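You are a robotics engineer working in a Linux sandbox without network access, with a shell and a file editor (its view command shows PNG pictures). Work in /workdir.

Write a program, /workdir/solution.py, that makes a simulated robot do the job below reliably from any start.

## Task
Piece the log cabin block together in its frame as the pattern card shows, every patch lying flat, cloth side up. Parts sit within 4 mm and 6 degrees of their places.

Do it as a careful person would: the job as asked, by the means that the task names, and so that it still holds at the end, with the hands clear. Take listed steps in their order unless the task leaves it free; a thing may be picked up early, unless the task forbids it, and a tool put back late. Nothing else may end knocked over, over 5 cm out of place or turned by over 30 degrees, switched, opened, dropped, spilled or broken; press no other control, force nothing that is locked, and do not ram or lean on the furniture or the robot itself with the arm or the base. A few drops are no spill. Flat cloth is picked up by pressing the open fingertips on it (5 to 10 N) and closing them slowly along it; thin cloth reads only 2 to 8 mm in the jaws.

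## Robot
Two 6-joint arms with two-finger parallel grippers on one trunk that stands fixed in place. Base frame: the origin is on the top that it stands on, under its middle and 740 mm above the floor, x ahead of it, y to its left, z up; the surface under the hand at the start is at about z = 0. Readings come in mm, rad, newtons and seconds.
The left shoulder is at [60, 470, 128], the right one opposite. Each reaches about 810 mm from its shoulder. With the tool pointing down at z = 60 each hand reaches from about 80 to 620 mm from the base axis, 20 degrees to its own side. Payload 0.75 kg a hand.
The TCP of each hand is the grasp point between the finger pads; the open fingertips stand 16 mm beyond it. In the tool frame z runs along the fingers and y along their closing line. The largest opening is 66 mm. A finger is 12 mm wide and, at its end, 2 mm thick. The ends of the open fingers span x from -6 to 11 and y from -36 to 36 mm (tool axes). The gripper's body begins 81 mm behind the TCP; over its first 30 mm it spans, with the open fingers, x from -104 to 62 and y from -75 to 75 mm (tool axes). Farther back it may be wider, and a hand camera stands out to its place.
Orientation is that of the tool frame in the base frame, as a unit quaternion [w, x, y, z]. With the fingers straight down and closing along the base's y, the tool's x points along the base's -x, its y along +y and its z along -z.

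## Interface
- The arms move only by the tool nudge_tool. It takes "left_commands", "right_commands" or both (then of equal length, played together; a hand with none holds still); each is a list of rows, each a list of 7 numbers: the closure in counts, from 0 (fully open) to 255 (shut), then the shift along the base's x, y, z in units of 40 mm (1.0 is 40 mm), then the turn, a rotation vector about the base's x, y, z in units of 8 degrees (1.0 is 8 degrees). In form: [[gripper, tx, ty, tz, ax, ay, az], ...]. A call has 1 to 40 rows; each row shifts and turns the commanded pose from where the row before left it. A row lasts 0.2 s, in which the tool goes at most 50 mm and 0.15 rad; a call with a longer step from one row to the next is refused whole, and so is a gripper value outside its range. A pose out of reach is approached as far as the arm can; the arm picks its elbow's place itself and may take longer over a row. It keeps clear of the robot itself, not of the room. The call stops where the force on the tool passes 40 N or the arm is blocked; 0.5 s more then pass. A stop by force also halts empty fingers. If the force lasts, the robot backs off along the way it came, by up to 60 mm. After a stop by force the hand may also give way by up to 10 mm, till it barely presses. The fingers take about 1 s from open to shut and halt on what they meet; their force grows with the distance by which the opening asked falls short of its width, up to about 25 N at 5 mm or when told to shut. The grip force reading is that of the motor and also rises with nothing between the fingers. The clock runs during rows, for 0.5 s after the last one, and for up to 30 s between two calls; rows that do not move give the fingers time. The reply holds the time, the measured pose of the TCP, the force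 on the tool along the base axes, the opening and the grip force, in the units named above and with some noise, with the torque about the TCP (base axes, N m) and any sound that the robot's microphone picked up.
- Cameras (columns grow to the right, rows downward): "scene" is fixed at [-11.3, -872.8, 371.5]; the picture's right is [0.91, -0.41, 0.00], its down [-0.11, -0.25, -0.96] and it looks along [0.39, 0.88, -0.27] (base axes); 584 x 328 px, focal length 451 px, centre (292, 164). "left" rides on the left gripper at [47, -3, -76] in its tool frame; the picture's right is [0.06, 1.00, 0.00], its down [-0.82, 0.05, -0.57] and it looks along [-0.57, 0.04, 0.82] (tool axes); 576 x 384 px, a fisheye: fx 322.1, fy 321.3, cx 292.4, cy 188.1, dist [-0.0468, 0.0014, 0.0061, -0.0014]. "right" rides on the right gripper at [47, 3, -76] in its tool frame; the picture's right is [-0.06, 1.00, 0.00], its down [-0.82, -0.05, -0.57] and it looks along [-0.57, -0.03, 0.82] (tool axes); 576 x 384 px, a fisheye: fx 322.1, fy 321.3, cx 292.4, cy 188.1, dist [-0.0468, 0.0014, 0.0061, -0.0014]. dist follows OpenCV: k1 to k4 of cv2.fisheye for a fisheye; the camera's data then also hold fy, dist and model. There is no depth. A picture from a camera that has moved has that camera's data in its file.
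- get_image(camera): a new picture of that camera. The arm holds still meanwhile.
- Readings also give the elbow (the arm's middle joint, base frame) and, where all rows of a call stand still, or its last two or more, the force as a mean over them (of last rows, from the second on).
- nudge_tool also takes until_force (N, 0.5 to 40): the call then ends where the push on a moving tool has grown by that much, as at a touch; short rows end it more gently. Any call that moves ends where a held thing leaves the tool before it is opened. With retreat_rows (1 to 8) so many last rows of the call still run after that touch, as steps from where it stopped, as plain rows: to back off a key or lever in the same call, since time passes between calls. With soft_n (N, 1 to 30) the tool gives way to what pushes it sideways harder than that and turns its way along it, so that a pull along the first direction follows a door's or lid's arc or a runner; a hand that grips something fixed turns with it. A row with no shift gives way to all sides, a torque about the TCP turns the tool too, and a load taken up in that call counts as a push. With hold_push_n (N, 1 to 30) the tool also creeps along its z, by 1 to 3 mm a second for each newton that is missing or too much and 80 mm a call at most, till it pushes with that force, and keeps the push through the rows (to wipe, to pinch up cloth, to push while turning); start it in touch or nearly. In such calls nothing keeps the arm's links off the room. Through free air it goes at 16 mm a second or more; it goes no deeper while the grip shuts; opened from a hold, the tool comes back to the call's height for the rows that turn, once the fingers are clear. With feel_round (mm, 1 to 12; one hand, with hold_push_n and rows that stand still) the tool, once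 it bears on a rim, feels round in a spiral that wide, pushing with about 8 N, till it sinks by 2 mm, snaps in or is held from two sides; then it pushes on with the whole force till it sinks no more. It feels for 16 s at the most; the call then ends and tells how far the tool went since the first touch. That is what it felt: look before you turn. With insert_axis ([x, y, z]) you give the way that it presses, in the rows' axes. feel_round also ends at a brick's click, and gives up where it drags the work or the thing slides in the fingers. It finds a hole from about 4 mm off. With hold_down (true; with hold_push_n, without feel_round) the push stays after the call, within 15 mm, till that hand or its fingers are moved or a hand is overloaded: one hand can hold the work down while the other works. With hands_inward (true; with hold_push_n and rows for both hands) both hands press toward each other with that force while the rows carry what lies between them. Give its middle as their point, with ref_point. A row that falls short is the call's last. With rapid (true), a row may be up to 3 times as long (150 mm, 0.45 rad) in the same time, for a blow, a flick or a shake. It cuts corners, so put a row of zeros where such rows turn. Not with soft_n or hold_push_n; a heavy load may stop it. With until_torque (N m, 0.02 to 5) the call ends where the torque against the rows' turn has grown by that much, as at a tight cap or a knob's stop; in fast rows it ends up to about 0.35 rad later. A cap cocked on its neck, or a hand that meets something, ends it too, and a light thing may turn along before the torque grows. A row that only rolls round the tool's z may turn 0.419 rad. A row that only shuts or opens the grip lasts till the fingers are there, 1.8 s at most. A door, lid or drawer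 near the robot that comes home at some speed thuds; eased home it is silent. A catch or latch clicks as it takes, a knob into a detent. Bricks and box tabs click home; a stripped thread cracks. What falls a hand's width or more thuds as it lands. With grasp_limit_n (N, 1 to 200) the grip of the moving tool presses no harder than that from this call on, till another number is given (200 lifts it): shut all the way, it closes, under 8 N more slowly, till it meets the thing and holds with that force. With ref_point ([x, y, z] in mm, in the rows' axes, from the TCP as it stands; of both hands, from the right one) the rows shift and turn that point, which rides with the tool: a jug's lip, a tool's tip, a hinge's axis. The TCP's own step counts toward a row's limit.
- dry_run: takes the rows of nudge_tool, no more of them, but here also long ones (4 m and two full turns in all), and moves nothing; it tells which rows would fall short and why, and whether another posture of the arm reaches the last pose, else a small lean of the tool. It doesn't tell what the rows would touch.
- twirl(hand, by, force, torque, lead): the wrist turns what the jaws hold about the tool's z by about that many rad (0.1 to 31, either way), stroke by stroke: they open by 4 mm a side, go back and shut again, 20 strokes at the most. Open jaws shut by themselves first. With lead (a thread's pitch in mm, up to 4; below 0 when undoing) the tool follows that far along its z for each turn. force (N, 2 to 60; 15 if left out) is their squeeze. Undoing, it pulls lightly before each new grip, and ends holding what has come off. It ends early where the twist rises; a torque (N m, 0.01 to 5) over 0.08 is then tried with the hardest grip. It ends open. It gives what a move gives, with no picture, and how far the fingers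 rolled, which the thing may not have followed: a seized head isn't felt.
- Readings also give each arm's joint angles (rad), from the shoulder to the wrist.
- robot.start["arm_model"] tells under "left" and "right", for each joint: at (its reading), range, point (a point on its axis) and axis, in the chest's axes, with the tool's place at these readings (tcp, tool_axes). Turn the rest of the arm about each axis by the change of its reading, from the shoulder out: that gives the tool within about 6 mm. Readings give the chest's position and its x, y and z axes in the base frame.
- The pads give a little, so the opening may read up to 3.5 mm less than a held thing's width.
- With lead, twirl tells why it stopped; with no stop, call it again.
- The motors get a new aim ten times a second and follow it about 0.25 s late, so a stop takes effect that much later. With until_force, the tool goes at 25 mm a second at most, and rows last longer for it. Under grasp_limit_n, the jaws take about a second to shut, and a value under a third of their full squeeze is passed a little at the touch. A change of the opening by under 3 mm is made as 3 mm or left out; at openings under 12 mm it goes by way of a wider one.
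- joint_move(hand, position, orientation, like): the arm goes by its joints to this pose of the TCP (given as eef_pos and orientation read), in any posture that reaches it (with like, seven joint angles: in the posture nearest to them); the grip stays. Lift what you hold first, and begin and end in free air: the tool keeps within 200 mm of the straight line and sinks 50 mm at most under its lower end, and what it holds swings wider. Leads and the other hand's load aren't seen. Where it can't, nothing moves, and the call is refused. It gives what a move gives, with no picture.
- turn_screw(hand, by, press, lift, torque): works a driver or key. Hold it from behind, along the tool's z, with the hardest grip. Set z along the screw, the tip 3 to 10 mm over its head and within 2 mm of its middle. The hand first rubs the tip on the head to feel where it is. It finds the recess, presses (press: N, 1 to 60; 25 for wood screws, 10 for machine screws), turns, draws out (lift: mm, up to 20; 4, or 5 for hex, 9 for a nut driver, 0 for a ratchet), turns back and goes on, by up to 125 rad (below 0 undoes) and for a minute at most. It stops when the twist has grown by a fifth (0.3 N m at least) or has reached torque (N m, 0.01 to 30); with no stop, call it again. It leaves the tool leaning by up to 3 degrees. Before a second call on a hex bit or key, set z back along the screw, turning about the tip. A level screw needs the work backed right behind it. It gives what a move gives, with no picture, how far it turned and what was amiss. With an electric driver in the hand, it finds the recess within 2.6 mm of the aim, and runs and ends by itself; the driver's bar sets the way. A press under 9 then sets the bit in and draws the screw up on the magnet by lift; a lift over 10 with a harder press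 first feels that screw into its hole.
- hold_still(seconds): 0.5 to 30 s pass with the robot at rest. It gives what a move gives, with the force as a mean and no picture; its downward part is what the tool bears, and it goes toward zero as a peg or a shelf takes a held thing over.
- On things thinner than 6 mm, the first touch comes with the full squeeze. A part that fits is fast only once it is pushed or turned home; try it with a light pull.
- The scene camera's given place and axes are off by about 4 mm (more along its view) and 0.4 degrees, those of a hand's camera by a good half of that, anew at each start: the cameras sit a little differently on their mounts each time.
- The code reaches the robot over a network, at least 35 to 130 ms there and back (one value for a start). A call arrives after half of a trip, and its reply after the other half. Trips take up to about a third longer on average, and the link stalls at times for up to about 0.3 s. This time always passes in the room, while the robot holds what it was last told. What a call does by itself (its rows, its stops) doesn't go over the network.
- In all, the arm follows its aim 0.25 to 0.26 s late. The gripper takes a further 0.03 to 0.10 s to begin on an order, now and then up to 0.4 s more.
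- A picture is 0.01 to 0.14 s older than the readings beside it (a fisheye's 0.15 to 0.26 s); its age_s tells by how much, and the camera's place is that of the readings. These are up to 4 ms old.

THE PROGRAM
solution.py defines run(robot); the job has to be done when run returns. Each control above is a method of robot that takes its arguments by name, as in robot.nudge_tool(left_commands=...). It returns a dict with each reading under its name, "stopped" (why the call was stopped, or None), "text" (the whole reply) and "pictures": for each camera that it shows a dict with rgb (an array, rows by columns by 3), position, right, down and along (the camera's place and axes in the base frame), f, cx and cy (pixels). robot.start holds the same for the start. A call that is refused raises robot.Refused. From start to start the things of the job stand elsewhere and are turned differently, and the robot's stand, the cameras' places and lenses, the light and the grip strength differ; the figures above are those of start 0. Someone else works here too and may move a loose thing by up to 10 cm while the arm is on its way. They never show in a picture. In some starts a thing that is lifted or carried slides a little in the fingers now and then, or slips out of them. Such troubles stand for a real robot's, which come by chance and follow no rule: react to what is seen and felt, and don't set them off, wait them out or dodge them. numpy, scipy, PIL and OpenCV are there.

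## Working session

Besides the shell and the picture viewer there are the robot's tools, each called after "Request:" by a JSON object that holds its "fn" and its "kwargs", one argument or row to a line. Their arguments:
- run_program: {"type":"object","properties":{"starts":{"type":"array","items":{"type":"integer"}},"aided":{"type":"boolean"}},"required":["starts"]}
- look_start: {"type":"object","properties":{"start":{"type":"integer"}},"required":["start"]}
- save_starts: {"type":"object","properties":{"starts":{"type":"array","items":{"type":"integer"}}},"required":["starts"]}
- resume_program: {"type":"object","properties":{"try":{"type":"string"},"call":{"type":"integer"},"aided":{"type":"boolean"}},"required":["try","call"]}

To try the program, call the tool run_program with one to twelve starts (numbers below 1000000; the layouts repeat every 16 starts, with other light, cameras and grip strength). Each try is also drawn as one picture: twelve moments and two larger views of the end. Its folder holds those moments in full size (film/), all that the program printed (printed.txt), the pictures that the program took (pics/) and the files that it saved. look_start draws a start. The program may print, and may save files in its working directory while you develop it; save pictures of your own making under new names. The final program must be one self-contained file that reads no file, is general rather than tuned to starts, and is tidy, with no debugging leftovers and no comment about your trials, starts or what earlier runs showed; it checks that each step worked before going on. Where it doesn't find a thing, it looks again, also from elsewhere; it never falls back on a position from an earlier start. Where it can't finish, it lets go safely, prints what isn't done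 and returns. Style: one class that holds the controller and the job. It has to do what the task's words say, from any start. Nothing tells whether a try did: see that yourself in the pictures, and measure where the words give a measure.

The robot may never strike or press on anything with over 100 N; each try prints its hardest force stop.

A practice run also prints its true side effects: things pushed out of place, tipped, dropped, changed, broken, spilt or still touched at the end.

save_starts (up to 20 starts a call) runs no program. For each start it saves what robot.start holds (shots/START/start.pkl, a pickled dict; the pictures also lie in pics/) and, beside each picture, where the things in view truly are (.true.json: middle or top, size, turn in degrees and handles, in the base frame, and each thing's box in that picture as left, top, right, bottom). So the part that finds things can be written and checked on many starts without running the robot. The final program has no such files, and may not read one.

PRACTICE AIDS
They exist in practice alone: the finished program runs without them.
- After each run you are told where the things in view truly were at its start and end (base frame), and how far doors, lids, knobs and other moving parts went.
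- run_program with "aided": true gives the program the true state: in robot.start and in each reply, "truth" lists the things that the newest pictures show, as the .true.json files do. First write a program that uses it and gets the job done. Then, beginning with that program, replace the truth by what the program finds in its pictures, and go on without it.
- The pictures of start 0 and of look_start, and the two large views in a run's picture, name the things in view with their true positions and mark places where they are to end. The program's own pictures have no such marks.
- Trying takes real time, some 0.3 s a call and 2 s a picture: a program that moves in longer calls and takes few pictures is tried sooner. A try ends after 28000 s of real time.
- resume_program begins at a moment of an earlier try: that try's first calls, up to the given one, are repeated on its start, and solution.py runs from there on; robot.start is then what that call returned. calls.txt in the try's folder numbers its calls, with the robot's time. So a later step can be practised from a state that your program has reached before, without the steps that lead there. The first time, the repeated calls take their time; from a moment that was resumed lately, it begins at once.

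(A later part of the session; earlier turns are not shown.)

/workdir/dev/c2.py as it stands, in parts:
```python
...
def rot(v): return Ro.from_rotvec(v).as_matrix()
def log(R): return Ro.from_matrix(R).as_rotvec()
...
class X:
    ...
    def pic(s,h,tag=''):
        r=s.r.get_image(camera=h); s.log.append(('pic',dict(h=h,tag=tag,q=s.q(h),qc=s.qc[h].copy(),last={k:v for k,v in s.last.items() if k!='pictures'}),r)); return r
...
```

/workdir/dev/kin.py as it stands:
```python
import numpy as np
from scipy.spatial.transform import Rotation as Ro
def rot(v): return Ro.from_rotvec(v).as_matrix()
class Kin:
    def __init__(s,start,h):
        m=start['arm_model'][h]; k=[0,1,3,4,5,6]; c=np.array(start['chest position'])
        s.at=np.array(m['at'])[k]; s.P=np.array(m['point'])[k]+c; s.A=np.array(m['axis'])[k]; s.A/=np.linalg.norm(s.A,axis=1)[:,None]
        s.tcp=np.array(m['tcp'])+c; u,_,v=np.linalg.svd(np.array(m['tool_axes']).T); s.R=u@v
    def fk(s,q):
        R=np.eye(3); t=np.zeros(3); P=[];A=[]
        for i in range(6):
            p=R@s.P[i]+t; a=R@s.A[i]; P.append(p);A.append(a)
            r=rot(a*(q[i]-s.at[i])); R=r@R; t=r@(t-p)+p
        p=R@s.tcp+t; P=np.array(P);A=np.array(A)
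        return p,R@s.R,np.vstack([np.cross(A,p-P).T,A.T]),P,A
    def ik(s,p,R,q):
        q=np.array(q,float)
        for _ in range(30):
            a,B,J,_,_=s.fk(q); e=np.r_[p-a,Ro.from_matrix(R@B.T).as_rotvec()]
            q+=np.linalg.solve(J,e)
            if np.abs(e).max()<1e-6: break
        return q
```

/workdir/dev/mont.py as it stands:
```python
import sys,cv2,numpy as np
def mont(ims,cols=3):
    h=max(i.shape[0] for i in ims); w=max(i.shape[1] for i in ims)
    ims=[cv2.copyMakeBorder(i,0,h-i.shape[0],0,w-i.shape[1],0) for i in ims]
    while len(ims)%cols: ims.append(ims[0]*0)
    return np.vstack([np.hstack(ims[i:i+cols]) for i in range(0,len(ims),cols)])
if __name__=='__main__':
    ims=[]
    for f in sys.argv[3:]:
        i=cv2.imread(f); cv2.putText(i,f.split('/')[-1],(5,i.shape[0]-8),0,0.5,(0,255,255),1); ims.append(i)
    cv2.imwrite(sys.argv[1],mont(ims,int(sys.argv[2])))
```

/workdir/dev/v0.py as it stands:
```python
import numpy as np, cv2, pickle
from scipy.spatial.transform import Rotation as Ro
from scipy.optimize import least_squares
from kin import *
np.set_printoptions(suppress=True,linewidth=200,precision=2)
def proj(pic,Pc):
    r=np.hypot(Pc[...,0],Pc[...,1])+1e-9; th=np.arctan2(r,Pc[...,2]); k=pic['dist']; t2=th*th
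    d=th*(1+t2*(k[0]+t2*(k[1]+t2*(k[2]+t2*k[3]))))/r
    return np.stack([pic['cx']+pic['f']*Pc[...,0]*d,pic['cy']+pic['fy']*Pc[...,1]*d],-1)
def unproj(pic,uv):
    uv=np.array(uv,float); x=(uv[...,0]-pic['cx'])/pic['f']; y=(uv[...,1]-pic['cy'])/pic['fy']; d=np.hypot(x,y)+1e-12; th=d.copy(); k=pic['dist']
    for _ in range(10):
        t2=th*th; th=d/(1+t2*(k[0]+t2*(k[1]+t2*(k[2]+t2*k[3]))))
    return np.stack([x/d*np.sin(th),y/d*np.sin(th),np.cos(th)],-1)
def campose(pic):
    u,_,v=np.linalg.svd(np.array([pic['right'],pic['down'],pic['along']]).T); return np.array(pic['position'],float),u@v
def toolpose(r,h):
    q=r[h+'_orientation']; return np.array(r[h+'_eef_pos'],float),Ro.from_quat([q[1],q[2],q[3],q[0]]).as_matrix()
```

View /workdir/pics/a.png

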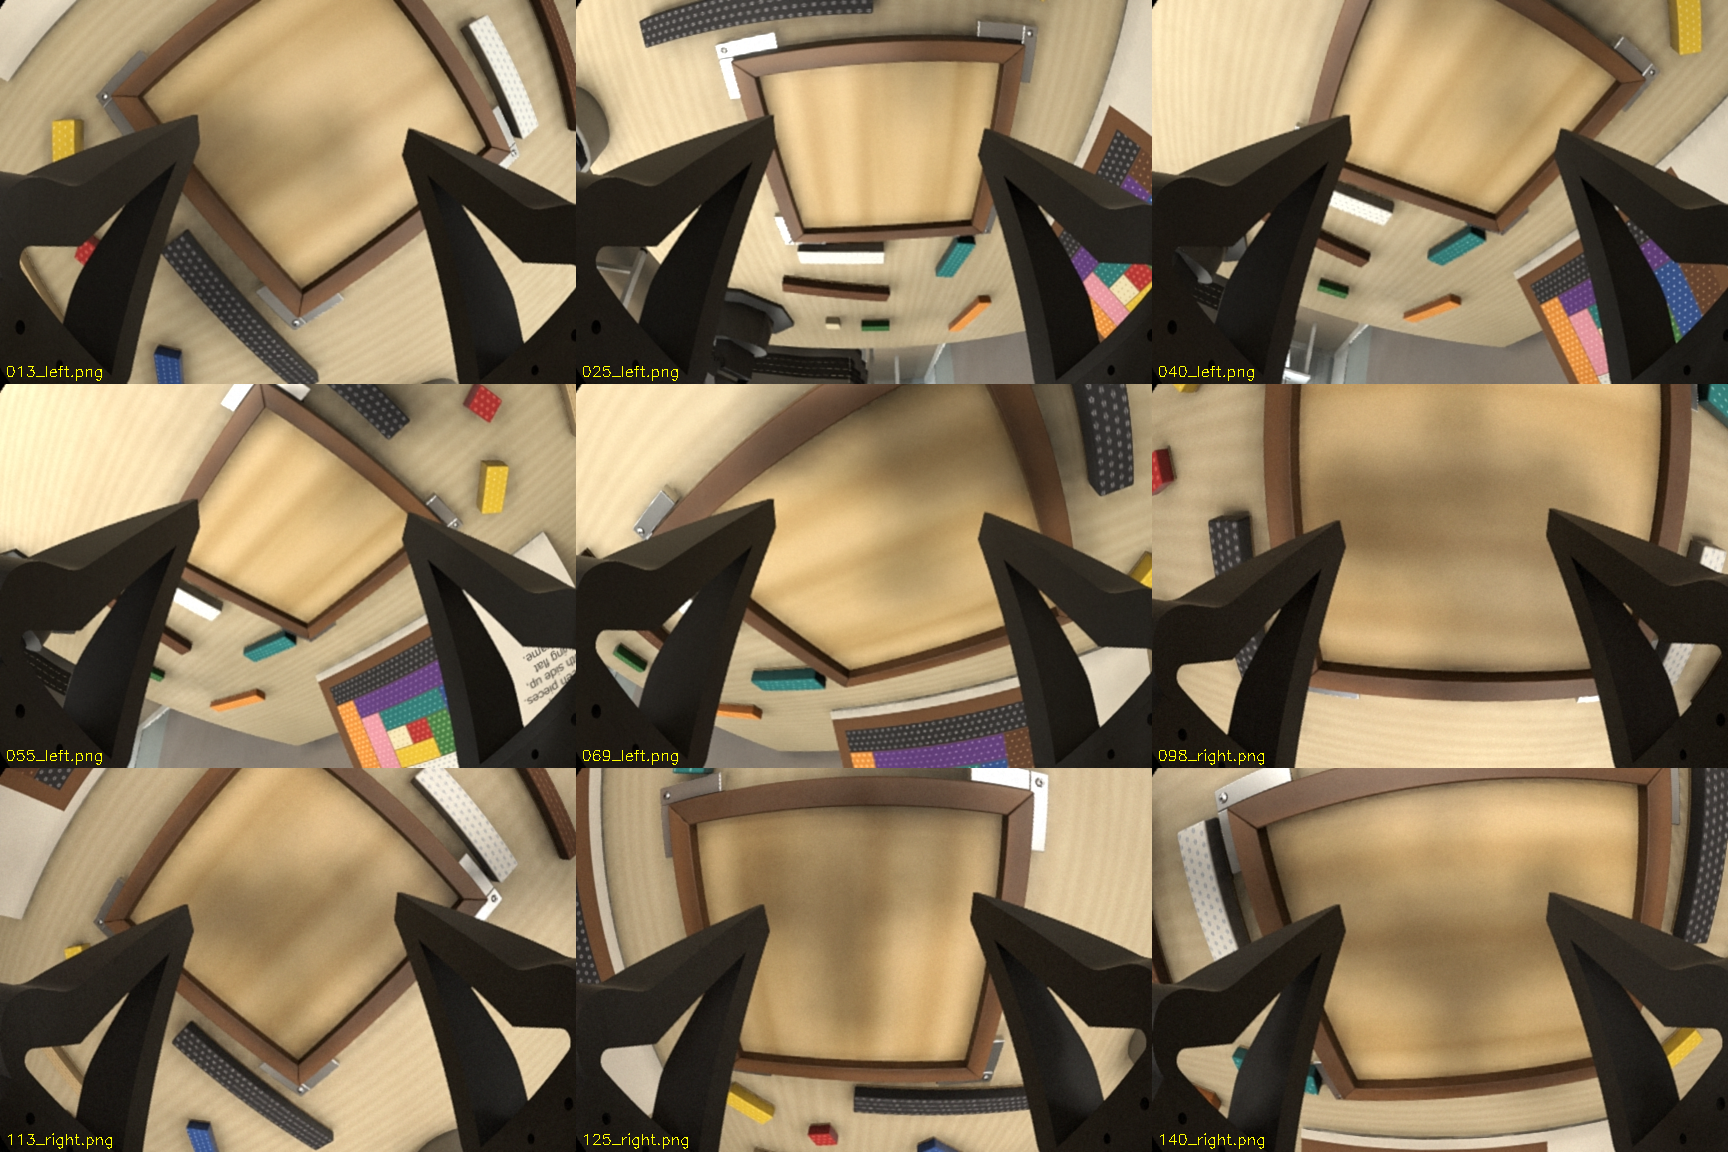

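```bash
cd /workdir/dev && cat > eng.py <<'EOF'
from v0 import *
from mont import mont
from functools import lru_cache
from scipy.ndimage import gaussian_filter1d
NAMES='red cream yellow green teal pink white blue purple orange beige brown black'.split()
LEN=dict(zip(NAMES,[27,27,55,55,83,83,111,111,139,139,167,167,195]))
def logR(R): return Ro.from_matrix(R).as_rotvec()
def Rz(a): return rot(np.array([0,0,a]))
FING=np.array([(8.5,0,17),(22,-25,-35),(29,-21,-48),(28,-27,-52),(20,-32,-56),(0,-70,-60),(-40,-70,-70),(-40,0,-70),(-18,0,-50),(-1.5,0,17)],float)
def fmask(pic,last,h,dil=15):
    c,C=campose(pic); p,R=toolpose(last,h); w=last[h+'_width']
    m=np.zeros((384,576),np.uint8)
    for s in(1,-1):
        F=(FING-[0,w/2,0])*[1,s,1]; F=np.concatenate([np.linspace(F[i],F[(i+1)%len(F)],8) for i in range(len(F))])
        cv2.fillPoly(m,[proj(pic,(F@R.T+p-c)@C).round().astype(np.int32)],1)
    return cv2.dilate(m,np.ones((dil,dil),np.uint8))>0
def cast(o,D,B):
    C,R,H=B
    o=np.einsum('mji,mj->mi',R,o-C); d=np.einsum('mji,nj->nmi',R,D)+1e-12
    t1=(-H-o)/d; t2=(H-o)/d; near=np.minimum(t1,t2); t=near.max(-1)
    t=np.where((t<np.maximum(t1,t2).min(-1))&(t>0),t,1e9); m=t.argmin(1); i=np.arange(len(D))
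    return m,near[i,m].argmax(-1),t[i,m]
@lru_cache(None)
def chunks(half,step=9.):
    out=[];eid=[]; e=0
    for ax in(0,1):
        n=max(1,round(2*half[ax]/step)); s=np.linspace(-half[ax]+1.5,half[ax]-1.5,n*5).reshape(n,5)
        for a in(-1,1):
            for b in(-1,1):
                P=np.zeros((n,5,3)); P[...,ax]=s; P[...,1-ax]=a*half[1-ax]; P[...,2]=b*half[2]; out.append(P); eid+=[e]*n; e+=1
    return np.concatenate(out),np.array(eid)
def frame_boxes(F,hi=99.5,zf=7.,ho=117.,zt=18.):
    w=(ho-hi)/2; C=[];R=[];H=[]
    for k in range(4):
        r=Rz(k*np.pi/2); C.append(np.r_[F[:2],0]+r@[hi+w,0,zt/2]); R.append(r); H.append((w,ho,zt/2))
    C.append(np.r_[F[:2],zf/2]); R.append(np.eye(3)); H.append((hi,hi,zf/2))
    return C,R,H
def scene(F,pieces,**kw):
    C,R,H=frame_boxes(F,**kw); names=['rim']*4+['floor']
    for n,(x,y,a) in pieces.items(): C.append([x,y,9.]); R.append(Rz(a)); H.append((LEN[n]/2,13.5,9.)); names.append(n)
    C.append([350,0,-10.]); R.append(np.eye(3)); H.append((2000,2000,10.)); names.append('table')
    return (np.array(C,float),np.array(R),np.array(H,float)),names
def samp(img,U):
    sh=U.shape[:-1]; U=U.reshape(sh[0],-1,2).astype(np.float32)
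    return cv2.remap(img,U[...,0],U[...,1],cv2.INTER_LINEAR,borderMode=cv2.BORDER_REPLICATE).reshape(*sh,-1)
def lg(c): return np.log(c+10.)
def measure(pic,img,mask,cam,B,col,reach,use=None):
    c,C=cam; X=[];bi=[];eid=[]
    for m in (range(len(B[0])-1) if use is None else use):
        P,e=chunks(tuple(B[2][m])); X.append(P@B[1][m].T+B[0][m]); bi+=[m]*len(P); eid+=list(e+8*m)
    X=np.concatenate(X); bi=np.array(bi); eid=np.array(eid); Pc=(X-c)@C; U=proj(pic,Pc); u=U[:,2]
    t=U[:,4]-U[:,0]; tl=np.linalg.norm(t,axis=1); n=np.stack([-t[:,1],t[:,0]],1)/tl[:,None]
    k=np.flatnonzero((Pc[:,2,2]>10)&(u>3).all(1)&(u<[572,380]).all(1)&(tl>2.5))
    X,bi,eid,U,u,n=X[k,2],bi[k],eid[k],U[k],u[k],n[k]
    d=np.linalg.norm(X-c,axis=1); ok=cast(c,(X-c)/d[:,None],B)[2]>d-0.5
    E=[];side=[]
    for s in(-1,1):
        m,f,_=cast(c,unproj(pic,u+s*1.5*n)@C.T,B); E.append(col[m]*np.where(f==2,1,0.5)[:,None]); side.append(f!=2)
    e=E[1]-E[0]; ok&=np.linalg.norm(e,axis=1)>8
    k=np.flatnonzero(ok); X,bi,eid,U,u,n,e=X[k],bi[k],eid[k],U[k],u[k],n[k],e[k]; E=[a[k] for a in E]; side=[a[k] for a in side]
    o=np.arange(-reach-3,reach+4.); G=U[:,:,None]+n[:,None,None]*o[:,None]
    prof=np.sort(samp(img,G),axis=1)[:,1:4].mean(1)
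    bad=cv2.remap(mask.astype(np.uint8),*[G[:,::2,:,i].reshape(len(G),-1).astype(np.float32) for i in(0,1)],cv2.INTER_NEAREST,borderValue=1).reshape(len(G),3,-1).any(1)
    g=gaussian_filter1d(prof,0.8,axis=1,order=1); eh=e/np.linalg.norm(e,axis=1)[:,None]; s=np.einsum('npc,nc->np',g,eh)
    a,b,cc=s[:,2:-4],s[:,3:-3],s[:,4:-2]; peak=(b>a)&(b>=cc)&(b>1.5)&~bad[:,1:-5]&~bad[:,5:-1]
    O=o[3:-3]+np.where(peak,0.5*(a-cc)/np.minimum(a+cc-2*b,-1e-6),0)
    cost=0; lum=[]
    for Ex,sd,Ms in zip(E,side,(prof[:,1:-5],prof[:,5:-1])):
        D=lg(Ms)-lg(Ex)[:,None]; l=D.mean(-1); lum.append(l); cost=cost+((D-l[...,None])**2).sum(-1)/np.where(sd,0.3,0.2)[:,None]**2
    cost=cost+((lum[0]-lum[1])/np.where(side[0]|side[1],0.7,0.4)[:,None])**2+((lum[0]+lum[1])/1.2)**2
    S=np.where(peak,b*b/(b*b+(2+0.06*np.linalg.norm(e,axis=1)[:,None])**2)/(1+cost/4)**2,0)
    seen=~bad[:,reach+1:reach+6].any(1)
    return dict(X=X,bi=bi,eid=eid,u=u,n=n,O=O,S=S,seen=seen)
def grad(pic,cam,X,n):
    c,C=cam; Pc=(X-c)@C; u=proj(pic,Pc)
    g=np.stack([((proj(pic,Pc+0.01*np.eye(3)[i])-u)*n).sum(1)/0.01 for i in range(3)],1)@C.T
    return u,g
def assoc(M,u,sig):
    r=M['O']-((u-M['u'])*M['n']).sum(1)[:,None]; w=M['S']*np.exp(-0.5*(r/sig)**2); W=w.sum(1)
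    return (w*r).sum(1)/(W+1e-12),W/(W+0.08)
def fitcam(pic,img,mask,cam,B,col,sched,prior=(15,0.08),use=None):
    c0,C0=cam; Wp=np.diag([prior[0]**-2]*3+[prior[1]**-2]*3)
    for sig0 in sched:
        M=measure(pic,img,mask,cam,B,col,int(2.5*sig0)+2,use)
        for sig in sig0*np.array([1,0.8,0.65,0.5]):
            u,g=grad(pic,cam,M['X'],M['n']); r,w=assoc(M,u,sig); J=-np.c_[g,np.cross(M['X']-cam[0],g)]; w=w/sig**2
            A=J.T@(J*w[:,None]); v=np.linalg.solve(A+Wp,J.T@(w*r)-Wp@np.r_[cam[0]-c0,logR(cam[1]@C0.T)])
            cam=(cam[0]+v[:3],rot(v[3:])@cam[1])
    u,g=grad(pic,cam,M['X'],M['n']); M['r'],M['w']=assoc(M,u,sig); M['A']=A; M['un']=u
    return cam,M
def facecols(pic,img,mask,cam,B,names):
    uv=np.mgrid[4:576:4,4:384:4].reshape(2,-1).T; uv=uv[~mask[uv[:,1],uv[:,0]]]; D=unproj(pic,uv)@cam[1].T
    m,f,t=cast(cam[0],D,B); P=cam[0]+D*t[:,None]; v=img[uv[:,1],uv[:,0]]; ok=(t<600)&(P[:,0]>60)&(P[:,0]<540); nm=np.array(names)[m]; out={}
    for n in set(names):
        for top in(1,0):
            k=ok&(nm==n)&((f==2)==top)
            if k.sum()>15: out[n,top]=np.median(v[k],0)
    return out
def draw(pic,M):
    im=pic['rgb'][...,::-1].copy()
    for u,w,s in zip(M['un'],M['w'],M['seen']):
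        if s: cv2.circle(im,tuple(u.round().astype(int).tolist()),1,(0,255,0) if w>0.5 else (0,0,255),-1)
    return im
def truth(st):
    T={t['name'].split()[0]:t for t in st['truth']}
    return np.array(T['block']['centre'],float),{n:np.array([*T[n]['centre'][:2],np.radians(T[n]['yaw'])]) for n in NAMES if n in T},T
EOF
cat > t6.py <<'EOF'
from eng import *
import sys
PAL=dict(table=(1,1,1),floor=(1.05,0.97,0.8),rim=(0.58,0.42,0.36),red=(1,.25,.3),cream=(1.1,1.1,1.1),yellow=(1.05,1,.35),green=(.35,.7,.4),teal=(.15,.65,.85),pink=(1.15,.8,1.1),white=(1.1,1.2,1.4),blue=(.2,.4,1.1),purple=(.55,.3,1),orange=(1.1,.7,.25),beige=(1,.95,.9),brown=(.5,.35,.3),black=(.25,.27,.35))
acc={}
for s in(0,1,5,9):
    L=pickle.load(open(f'../runs/004_start{s}/log.pkl','rb')); F,pcs,T=truth(L[0][2]); B,names=scene(F,pcs); ims=[];out=[]
    for k,a,r in L:
        if k!='pic': continue
        h=a['h']; pic=r['pictures'][h]; img=cv2.GaussianBlur(pic['rgb'].astype(np.float32),(0,0),0.6); mask=fmask(pic,a['last'],h); cam=campose(pic)
        tb=facecols(pic,img,mask,cam,B,names); tb=tb['table',1] if ('table',1) in tb else tb['floor',1]/PAL['floor']; col=np.array([PAL[n] for n in names])*tb
        cam,M=fitcam(pic,img,mask,cam,B,col,[20,10,5,2.5,1.5,1.2]); c0,C0=campose(pic); p,R=toolpose(a['last'],h); dR=cam[1]@C0.T
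        fc=facecols(pic,img,mask,cam,B,names)
        if s!=5 and ('table',1) in fc:
            for n in fc: acc.setdefault(n,[]).append(fc[n]/fc['table',1])
        if len(ims)%6==0: print(s,h[0],M['seen'].sum(),'%.2f %.2f'%((M['w'][M['seen']]>0.5).mean(),np.median(np.abs(M['r'][M['w']>0.5]))),cam[0]+dR@(p-c0)-p,np.degrees(logR(dR)),tb)
        ims.append(draw(pic,M)); out.append(cam)
    cv2.imwrite(f'../pics/a{s}.png',mont(ims[2::6])); pickle.dump(out,open(f'cams{s}.pkl','wb'))
for n in sorted(acc): print(n,len(acc[n]),np.median(acc[n],0),np.std(acc[n],0))
EOF
time python3 t6.py
```

```text
0 l 401 0.85 0.30 [4.37 2.88 1.37] [ 2.03 -0.85  1.77] [204.5  178.97 146.53]
0 l 318 0.81 0.23 [4.01 1.66 5.15] [ 1.59 -1.52  1.78] [195.51 170.88 138.42]
0 l 152 0.88 0.42 [3.02 2.45 4.84] [ 1.78 -1.94  1.6 ] [172.99 149.39 119.43]
0 l 356 0.80 0.29 [4.19 3.95 2.31] [ 2.76 -1.02  1.73] [209.65 183.9  149.81]
0 l 298 0.80 0.26 [4.25 3.7  1.82] [ 2.73 -1.55  1.25] [195.87 171.3  138.  ]
0 r 377 0.86 0.24 [-4.36  1.    1.64] [ 1.6  -0.71  0.86] [176.23 156.9  126.32]
0 r 402 0.87 0.41 [-0.57  3.94  2.5 ] [ 1.46 -0.39  0.44] [160.24 143.31 115.09]
0 r 312 0.85 0.30 [-1.88  4.1   1.43] [1.81 0.26 0.96] [161.77 143.93 115.8 ]
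0 r 411 0.85 0.32 [-3.09  3.38 -0.06] [1.82 0.35 1.1 ] [154.89 136.89 109.41]
0 r 313 0.89 0.29 [-1.69  1.25  1.81] [ 2.01 -0.22  0.91] [166.21 148.6  119.95]
1 l 335 0.84 0.31 [-2.91 -0.49  1.18] [-1.33 -0.65 -0.83] [204.91 184.37 144.19]
1 l 427 0.83 0.32 [-5.91 -4.16  0.83] [-1.77  0.   -0.71] [192.35 173.19 136.11]
1 l 300 0.71 0.40 [-4.22 -6.62  1.43] [-1.91  0.35 -0.86] [206.34 185.34 145.86]
1 l 231 0.75 0.42 [-3.58 -7.19  1.48] [-2.06  0.72 -0.9 ] [195.47 175.9  137.56]
1 l 179 0.80 0.46 [-5.19 -7.05 -1.42] [-1.95 -0.39 -0.87] [187.8  168.12 130.03]
1 r 214 0.79 0.33 [ 1.1   5.59 -2.31] [ 0.81 -1.89 -2.06] [189.89 167.77 131.63]
1 r 324 0.84 0.31 [-2.11  4.32 -1.42] [ 1.5  -2.8  -1.19] [190.22 168.68 132.67]
1 r 296 0.80 0.41 [-2.03  4.39 -3.06] [ 0.46 -2.32 -1.99] [211.45 186.91 146.12]
1 r 145 0.90 0.52 [-2.56  5.61 -3.88] [-0.49 -1.39 -2.26] [206.38 184.48 147.32]
1 r 182 0.77 0.33 [-0.58  6.9  -1.88] [ 0.51 -1.5  -1.93] [183.94 163.84 130.38]
5 l 371 0.75 0.39 [ 0.64 -6.6   0.72] [ 0.38 -3.95  2.86] [173.7  153.45 120.83]
5 l 251 0.80 0.36 [ 0.29 -5.67 -1.52] [ 0.9  -3.89  3.01] [219.45 196.22 156.17]
5 l 180 0.81 0.40 [-1.44 -6.27  1.03] [-0.4  -4.43  1.14] [217.47 193.55 153.97]
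5 l 287 0.82 0.28 [-2.45 -6.22 -0.9 ] [ 0.27 -4.21  2.1 ] [201.94 179.16 141.86]
5 l 198 0.69 0.46 [ -5.07 -11.29   0.85] [-1.25 -3.97  0.86] [193.8  172.37 138.93]
5 r 460 0.73 0.31 [ 0.21 -5.41 -3.3 ] [-1.25  1.06  0.67] [252.04 230.69 183.63]
5 r 254 0.75 0.63 [-0.75 -2.91 -0.39] [-0.57  1.63  1.51] [251.13 225.56 178.21]
5 r 367 0.75 0.34 [ 2.61 -2.16 -0.19] [-0.79  1.26  0.88] [253.45 236.84 188.01]
5 r 235 0.70 0.45 [ 4.56 -5.43 -0.58] [-1.64  1.01  0.27] [226.91 203.09 161.06]
5 r 379 0.83 0.31 [ 0.31 -6.95 -2.09] [-0.87  0.84  1.38] [219.27 195.97 155.66]
9 l 293 0.93 0.35 [-2.5  -4.97  3.09] [-0.03 -1.41 -1.81] [155.31 142.83 115.6 ]
9 l 359 0.82 0.27 [-0.93 -4.84  2.03] [ 0.22 -0.53 -2.05] [171.35 157.09 125.92]
9 l 157 0.85 0.46 [-0.93 -3.09  1.03] [-0.12 -0.51 -1.99] [164.88 150.49 120.09]
9 l 346 0.79 0.29 [-1.92 -1.27  0.87] [-0.4  -0.91 -1.9 ] [163.99 150.52 121.04]
9 l 270 0.79 0.31 [-5.02 -3.03  0.04] [-0.74 -0.93 -2.15] [165.91 152.25 122.48]
9 r 456 0.88 0.28 [-2.8   4.32  2.06] [ 0.95 -1.25 -2.53] [166.32 163.19 138.29]
9 r 444 0.85 0.33 [-0.63  3.21  0.52] [-0.38 -1.21 -2.44] [137.81 134.79 111.25]
9 r 282 0.81 0.39 [-1.9   5.36  0.42] [ 0.65 -1.86 -2.63] [145.68 142.56 119.88]
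9 r 303 0.90 0.26 [-2.22  6.79  0.78] [ 0.9  -1.89 -2.6 ] [151.34 148.11 123.84]
9 r 237 0.85 0.26 [-2.02  3.57  0.08] [ 0.28 -1.75 -3.03] [152.82 149.6  126.19]
('beige', 0) 40 [0.58 0.53 0.45] [0.05 0.05 0.05]
('beige', 1) 33 [1.04 0.98 0.9 ] [0.05 0.05 0.06]
('black', 0) 125 [0.21 0.22 0.24] [0.07 0.07 0.08]
('black', 1) 137 [0.34 0.36 0.44] [0.04 0.04 0.05]
('blue', 0) 40 [0.24 0.31 0.5 ] [0.08 0.08 0.08]
('blue', 1) 37 [0.35 0.53 1.06] [0.03 0.05 0.1 ]
('brown', 0) 72 [0.23 0.18 0.14] [0.06 0.06 0.07]
('brown', 1) 71 [0.53 0.41 0.37] [0.04 0.03 0.03]
('cream', 0) 20 [0.39 0.36 0.32] [0.18 0.18 0.19]
('cream', 1) 23 [1.19 1.26 1.3 ] [0.07 0.08 0.09]
('floor', 1) 168 [0.94 0.89 0.79] [0.09 0.09 0.09]
('green', 0) 24 [0.21 0.29 0.21] [0.06 0.06 0.07]
('green', 1) 12 [0.49 0.86 0.63] [0.04 0.07 0.05]
('orange', 0) 61 [0.44 0.29 0.17] [0.11 0.09 0.09]
('orange', 1) 50 [1.19 0.91 0.59] [0.11 0.11 0.1 ]
('pink', 0) 8 [0.64 0.45 0.55] [0.06 0.04 0.06]
('pink', 1) 1 [1.15 0.85 1.11] [0. 0. 0.]
('purple', 0) 35 [0.36 0.29 0.51] [0.05 0.06 0.05]
('purple', 1) 26 [0.53 0.39 0.92] [0.05 0.04 0.08]
('red', 0) 41 [0.44 0.24 0.26] [0.07 0.07 0.07]
('red', 1) 42 [0.93 0.34 0.4 ] [0.07 0.04 0.05]
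('rim', 0) 168 [0.34 0.26 0.2 ] [0.05 0.04 0.04]
('rim', 1) 168 [0.56 0.46 0.42] [0.05 0.05 0.05]
('table', 1) 168 [1. 1. 1.] [0. 0. 0.]
('teal', 0) 51 [0.25 0.4  0.45] [0.06 0.05 0.06]
('teal', 1) 48 [0.3  0.73 0.87] [0.03 0.05 0.07]
('white', 0) 74 [0.39 0.38 0.36] [0.12 0.13 0.14]
('white', 1) 69 [1.23 1.35 1.6 ] [0.12 0.13 0.16]
('yellow', 0) 39 [0.62 0.56 0.3 ] [0.05 0.05 0.06]
('yellow', 1) 37 [1.16 1.06 0.46] [0.08 0.08 0.05]
real	0m35.290s
user	0m34.926s
sys	0m1.084s
```

View /workdir/pics/a5.png

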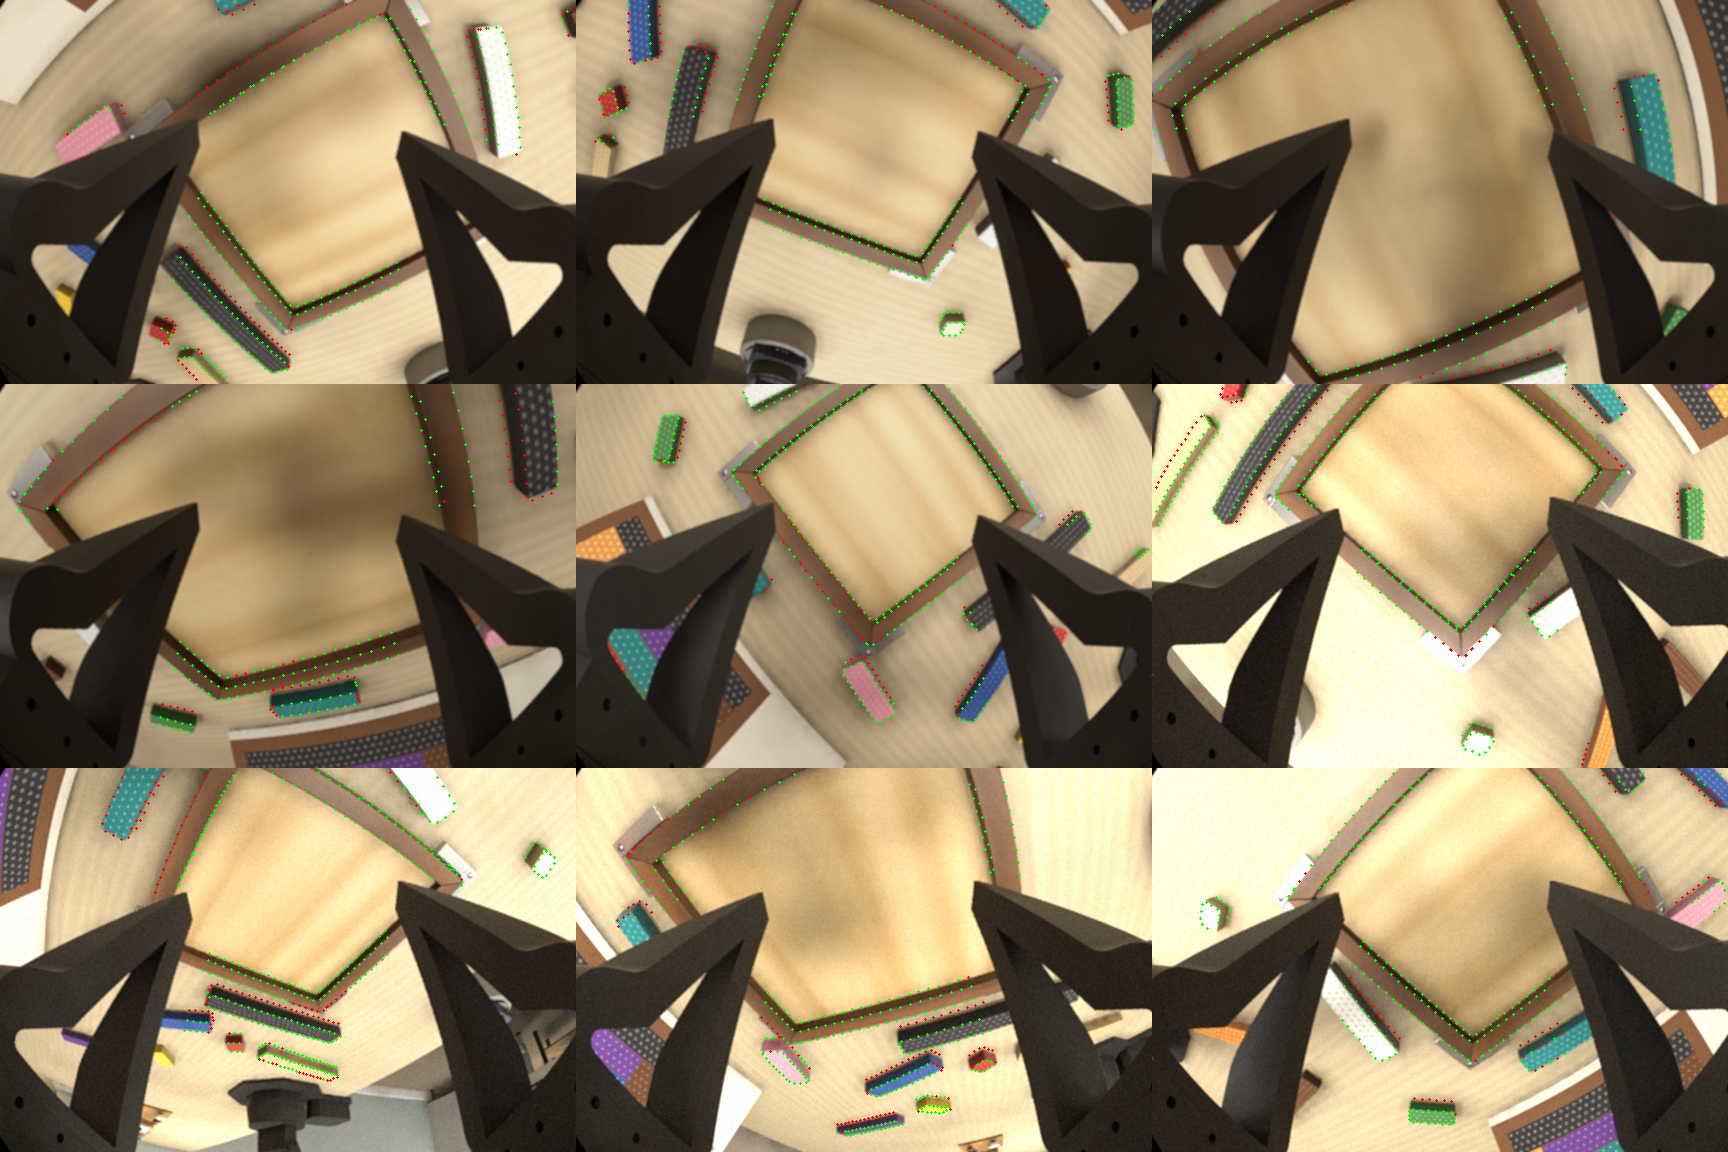

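```bash
cd /workdir/dev && python3 - <<'EOF'
import re
s=open('eng.py').read()
s=s.replace("return dict(X=X,bi=bi,eid=eid,u=u,n=n,O=O,S=S,seen=seen)","return dict(X=X,bi=bi,eid=eid,u=u,n=n,O=O,S=S,seen=seen,side=side[0]|side[1],pol=np.sign(e.sum(1)),mag=np.abs(e.mean(1)))")
s+='''
PAL=dict(table=(1,1,1),floor=(.96,.91,.8),rim=(.56,.46,.42),red=(.93,.34,.4),cream=(1.19,1.26,1.3),yellow=(1.16,1.06,.46),green=(.49,.86,.63),teal=(.3,.73,.87),pink=(1.15,.85,1.11),white=(1.23,1.35,1.6),blue=(.35,.53,1.06),purple=(.53,.39,.92),orange=(1.19,.88,.5),beige=(1.04,.98,.9),brown=(.53,.41,.37),black=(.32,.34,.42))
'''
open('eng.py','w').write(s)
EOF
cat > t7.py <<'EOF'
from eng import *
import sys
for s in(0,1,5,9):
    L=pickle.load(open(f'../runs/004_start{s}/log.pkl','rb')); F,pcs,T=truth(L[0][2]); cams=pickle.load(open(f'cams{s}.pkl','rb'))
    P=[(a,r['pictures'][a['h']]) for k,a,r in L if k=='pic']; pn=list(pcs); p0={k:v.copy() for k,v in pcs.items()}
    D=np.array([99.5,7,117,18.]); npc=3*len(pn); G=npc+4+5; ex=np.zeros(5)
    pre=[]
    for (a,pic),cam in zip(P,cams):
        img=cv2.GaussianBlur(pic['rgb'].astype(np.float32),(0,0),0.6); mask=fmask(pic,a['last'],a['h']); B,names=scene(F,pcs)
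        tb=facecols(pic,img,mask,cam,B,names); tb=tb['table',1] if ('table',1) in tb else tb['floor',1]/PAL['floor']; pre.append((img,mask,np.minimum(np.array([PAL[n] for n in names])*tb,255)))
    for it in range(5):
        B,names=scene(F,pcs,hi=D[0],zf=D[1],ho=D[2],zt=D[3]); S=np.zeros((G,G)); b=np.zeros(G); keep=[]; RR=[]
        for (a,pic),cam,(img,mask,col) in zip(P,cams,pre):
            M=measure(pic,img,mask,cam,B,col,5); X,bi=M['X'],M['bi']; u,g=grad(pic,cam,X,M['n']); Jg=np.zeros((len(X),G)); hh=a['h']=='right'
            Xl=np.einsum('nji,nj->ni',B[1][bi],X-B[0][bi]); gl=np.einsum('nji,nj->ni',B[1][bi],g); top=Xl[:,2]>0
            for i,n in enumerate(pn):
                k=bi==5+i; Jg[k,3*i:3*i+2]=g[k,:2]; Jg[k,3*i+2]=np.cross(X[k]-B[0][5+i],g[k])[:,2]
            out=(gl*np.sign(Xl)*(np.abs(Xl)>B[2][bi]-0.01))[:,:2].sum(1)
            rim=bi<4; inner=rim&(Xl[:,0]<-8); outer=rim&(Xl[:,0]>8); fl=bi==4; pc=bi>4
            Jg[inner,npc]=gl[inner,0]; Jg[fl,npc]=out[fl]; Jg[fl&top,npc+1]=g[fl&top,2]; Jg[outer,npc+2]=gl[outer,0]; Jg[rim&top,npc+3]=g[rim&top,2]
            Jg[pc,npc+4]=out[pc]; Jg[pc&top,npc+5]=g[pc&top,2]; Jg[~top,npc+6]=g[~top,2]; Jg[:,npc+7+hh]=M['pol']
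            off=Jg[:,npc+4:]@ex; r,w=assoc(M,u+off[:,None]*M['n'],[2,1.5,1,0.8,0.8][it]); w=w/0.5**2/(1+(r/0.7)**2); J=-np.c_[g,np.cross(X-cam[0],g)]
            A=J.T@(J*w[:,None])+np.diag([1e-2]*3+[100]*3); Cg=J.T@(Jg*w[:,None]); bc=J.T@(w*r); Ai=np.linalg.inv(A)
            S+=Jg.T@(Jg*w[:,None])-Cg.T@Ai@Cg; b+=Jg.T@(w*r)-Cg.T@Ai@bc; keep.append((Ai,Cg,bc)); RR.append(np.c_[r,w,np.where(top,M['side'],2),pc,M['seen']])
        W=np.r_[np.tile([1/0.3**2,1/0.3**2,1/0.005**2],len(pn)),0.01,0.01,1e4,0.01,np.ones(5)*0.1]*np.r_[np.ones(npc)*5,np.ones(9)]; dev=np.r_[np.concatenate([pcs[n]-p0[n] for n in pn]),0,0,D[2]-117,0,ex]
        v=np.linalg.solve(S+np.diag(W),b-W*dev)
        for i,n in enumerate(pn): pcs[n]=pcs[n]+v[3*i:3*i+3]
        D+=v[npc:npc+4]; ex+=v[npc+4:]
        for i,(Ai,Cg,bc) in enumerate(keep):
            d=Ai@(bc-Cg@v); cams[i]=(cams[i][0]+d[:3],rot(d[3:])@cams[i][1])
    RR=np.concatenate(RR); print(s,'hi zf ho zt',D,'pc out,top,bottom,polL,polR',ex)
    for t in range(3):
        for pc in(0,1):
            k=(RR[:,2]==t)&(RR[:,3]==pc)&(RR[:,4]>0); g=k&(RR[:,1]>0.5); print('  ',['sil','crease','bottom'][t],pc,k.sum(),'%.2f %.2f'%(g.sum()/k.sum(),np.median(np.abs(RR[g,0]))),end='')
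    print(); print(np.array([(pcs[n]-p0[n])*[1,1,57.3] for n in pn]).T)
    pickle.dump((cams,[k[0] for k in keep]),open(f'camsb{s}.pkl','wb'))
EOF
time python3 t7.py
```

```text
0 hi zf ho zt [ 99.48   7.56 116.97  17.11] pc out,top,bottom,polL,polR [-0.32 -1.13  1.42  0.1   0.17]
   sil 0 3786 0.89 0.16   sil 1 2575 0.96 0.20   crease 0 5401 0.99 0.16   crease 1 2425 0.98 0.22   bottom 0 253 0.90 0.39   bottom 1 2702 0.96 0.29
[[ 0.15 -0.2  -0.11  0.03  0.11 -0.06  0.03 -0.07  0.54 -0.02  0.26 -0.07  0.11]
 [-0.09  0.08  0.04 -0.09  0.   -0.08  0.31  0.13  0.16 -0.33  0.14 -0.39  0.45]
 [-0.04 -0.08  0.01  0.02 -0.05  0.04 -0.14 -0.03 -0.06  0.34 -0.1  -0.1   0.35]]
1 hi zf ho zt [ 99.42   7.69 116.97  17.11] pc out,top,bottom,polL,polR [-0.26 -1.23  1.6   0.13  0.15]
   sil 0 3626 0.88 0.18   sil 1 2248 0.99 0.22   crease 0 5017 0.95 0.16   crease 1 2107 0.95 0.21   bottom 0 416 0.68 0.37   bottom 1 2159 0.93 0.24
[[ 0.23  0.   -0.27 -0.    0.12  0.    0.14 -0.08 -0.02  0.06  0.05 -0.21 -0.11]
 [ 0.22  0.01  0.25 -0.05  0.02 -0.02 -0.13  0.34  0.15 -0.11  0.17 -0.16  0.96]
 [-0.02 -0.    0.01 -0.01 -0.08 -0.   -0.07  0.15  0.04 -0.14  0.01 -0.03 -0.25]]
5 hi zf ho zt [ 99.48   7.52 116.97  16.99] pc out,top,bottom,polL,polR [-0.22 -1.3   1.67  0.08  0.11]
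   sil 0 3973 0.87 0.19   sil 1 2608 0.92 0.25   crease 0 5209 0.98 0.18   crease 1 2427 0.97 0.17   bottom 0 136 0.80 0.44   bottom 1 2842 0.93 0.22
[[ 0.35  0.21 -0.03  0.4   0.8  -0.27  0.29  0.26 -0.02 -0.02 -0.24  0.45 -0.39]
 [ 0.21 -0.11 -0.08  0.22 -0.24 -0.13 -0.51  0.39  0.07  0.12  0.22 -0.01  0.97]
 [ 0.03  0.03 -0.02  0.11  0.13 -0.25 -0.22  0.15  0.05 -0.11  0.19 -0.39 -0.39]]
9 hi zf ho zt [ 99.44   7.65 116.97  17.11] pc out,top,bottom,polL,polR [-0.39 -1.14  1.47  0.15  0.12]
   sil 0 3693 0.89 0.18   sil 1 2413 0.94 0.18   crease 0 5558 0.98 0.17   crease 1 2344 0.96 0.17   bottom 0 330 0.89 0.42   bottom 1 2456 0.95 0.23
[[-0.1  -0.03  0.05 -0.29 -0.21  0.01  0.28 -0.13 -0.02 -0.3   0.07  0.37  0.01]
 [ 0.12 -0.09 -0.01 -0.27  0.04 -0.09 -0.03  0.47  0.24 -0.21  0.02 -0.58  0.83]
 [-0.01 -0.02 -0.06  0.02  0.05 -0.01  0.31 -0.05  0.02  0.07  0.11 -0.18 -0.36]]
real	0m20.171s
user	0m33.827s
sys	0m0.453s
```

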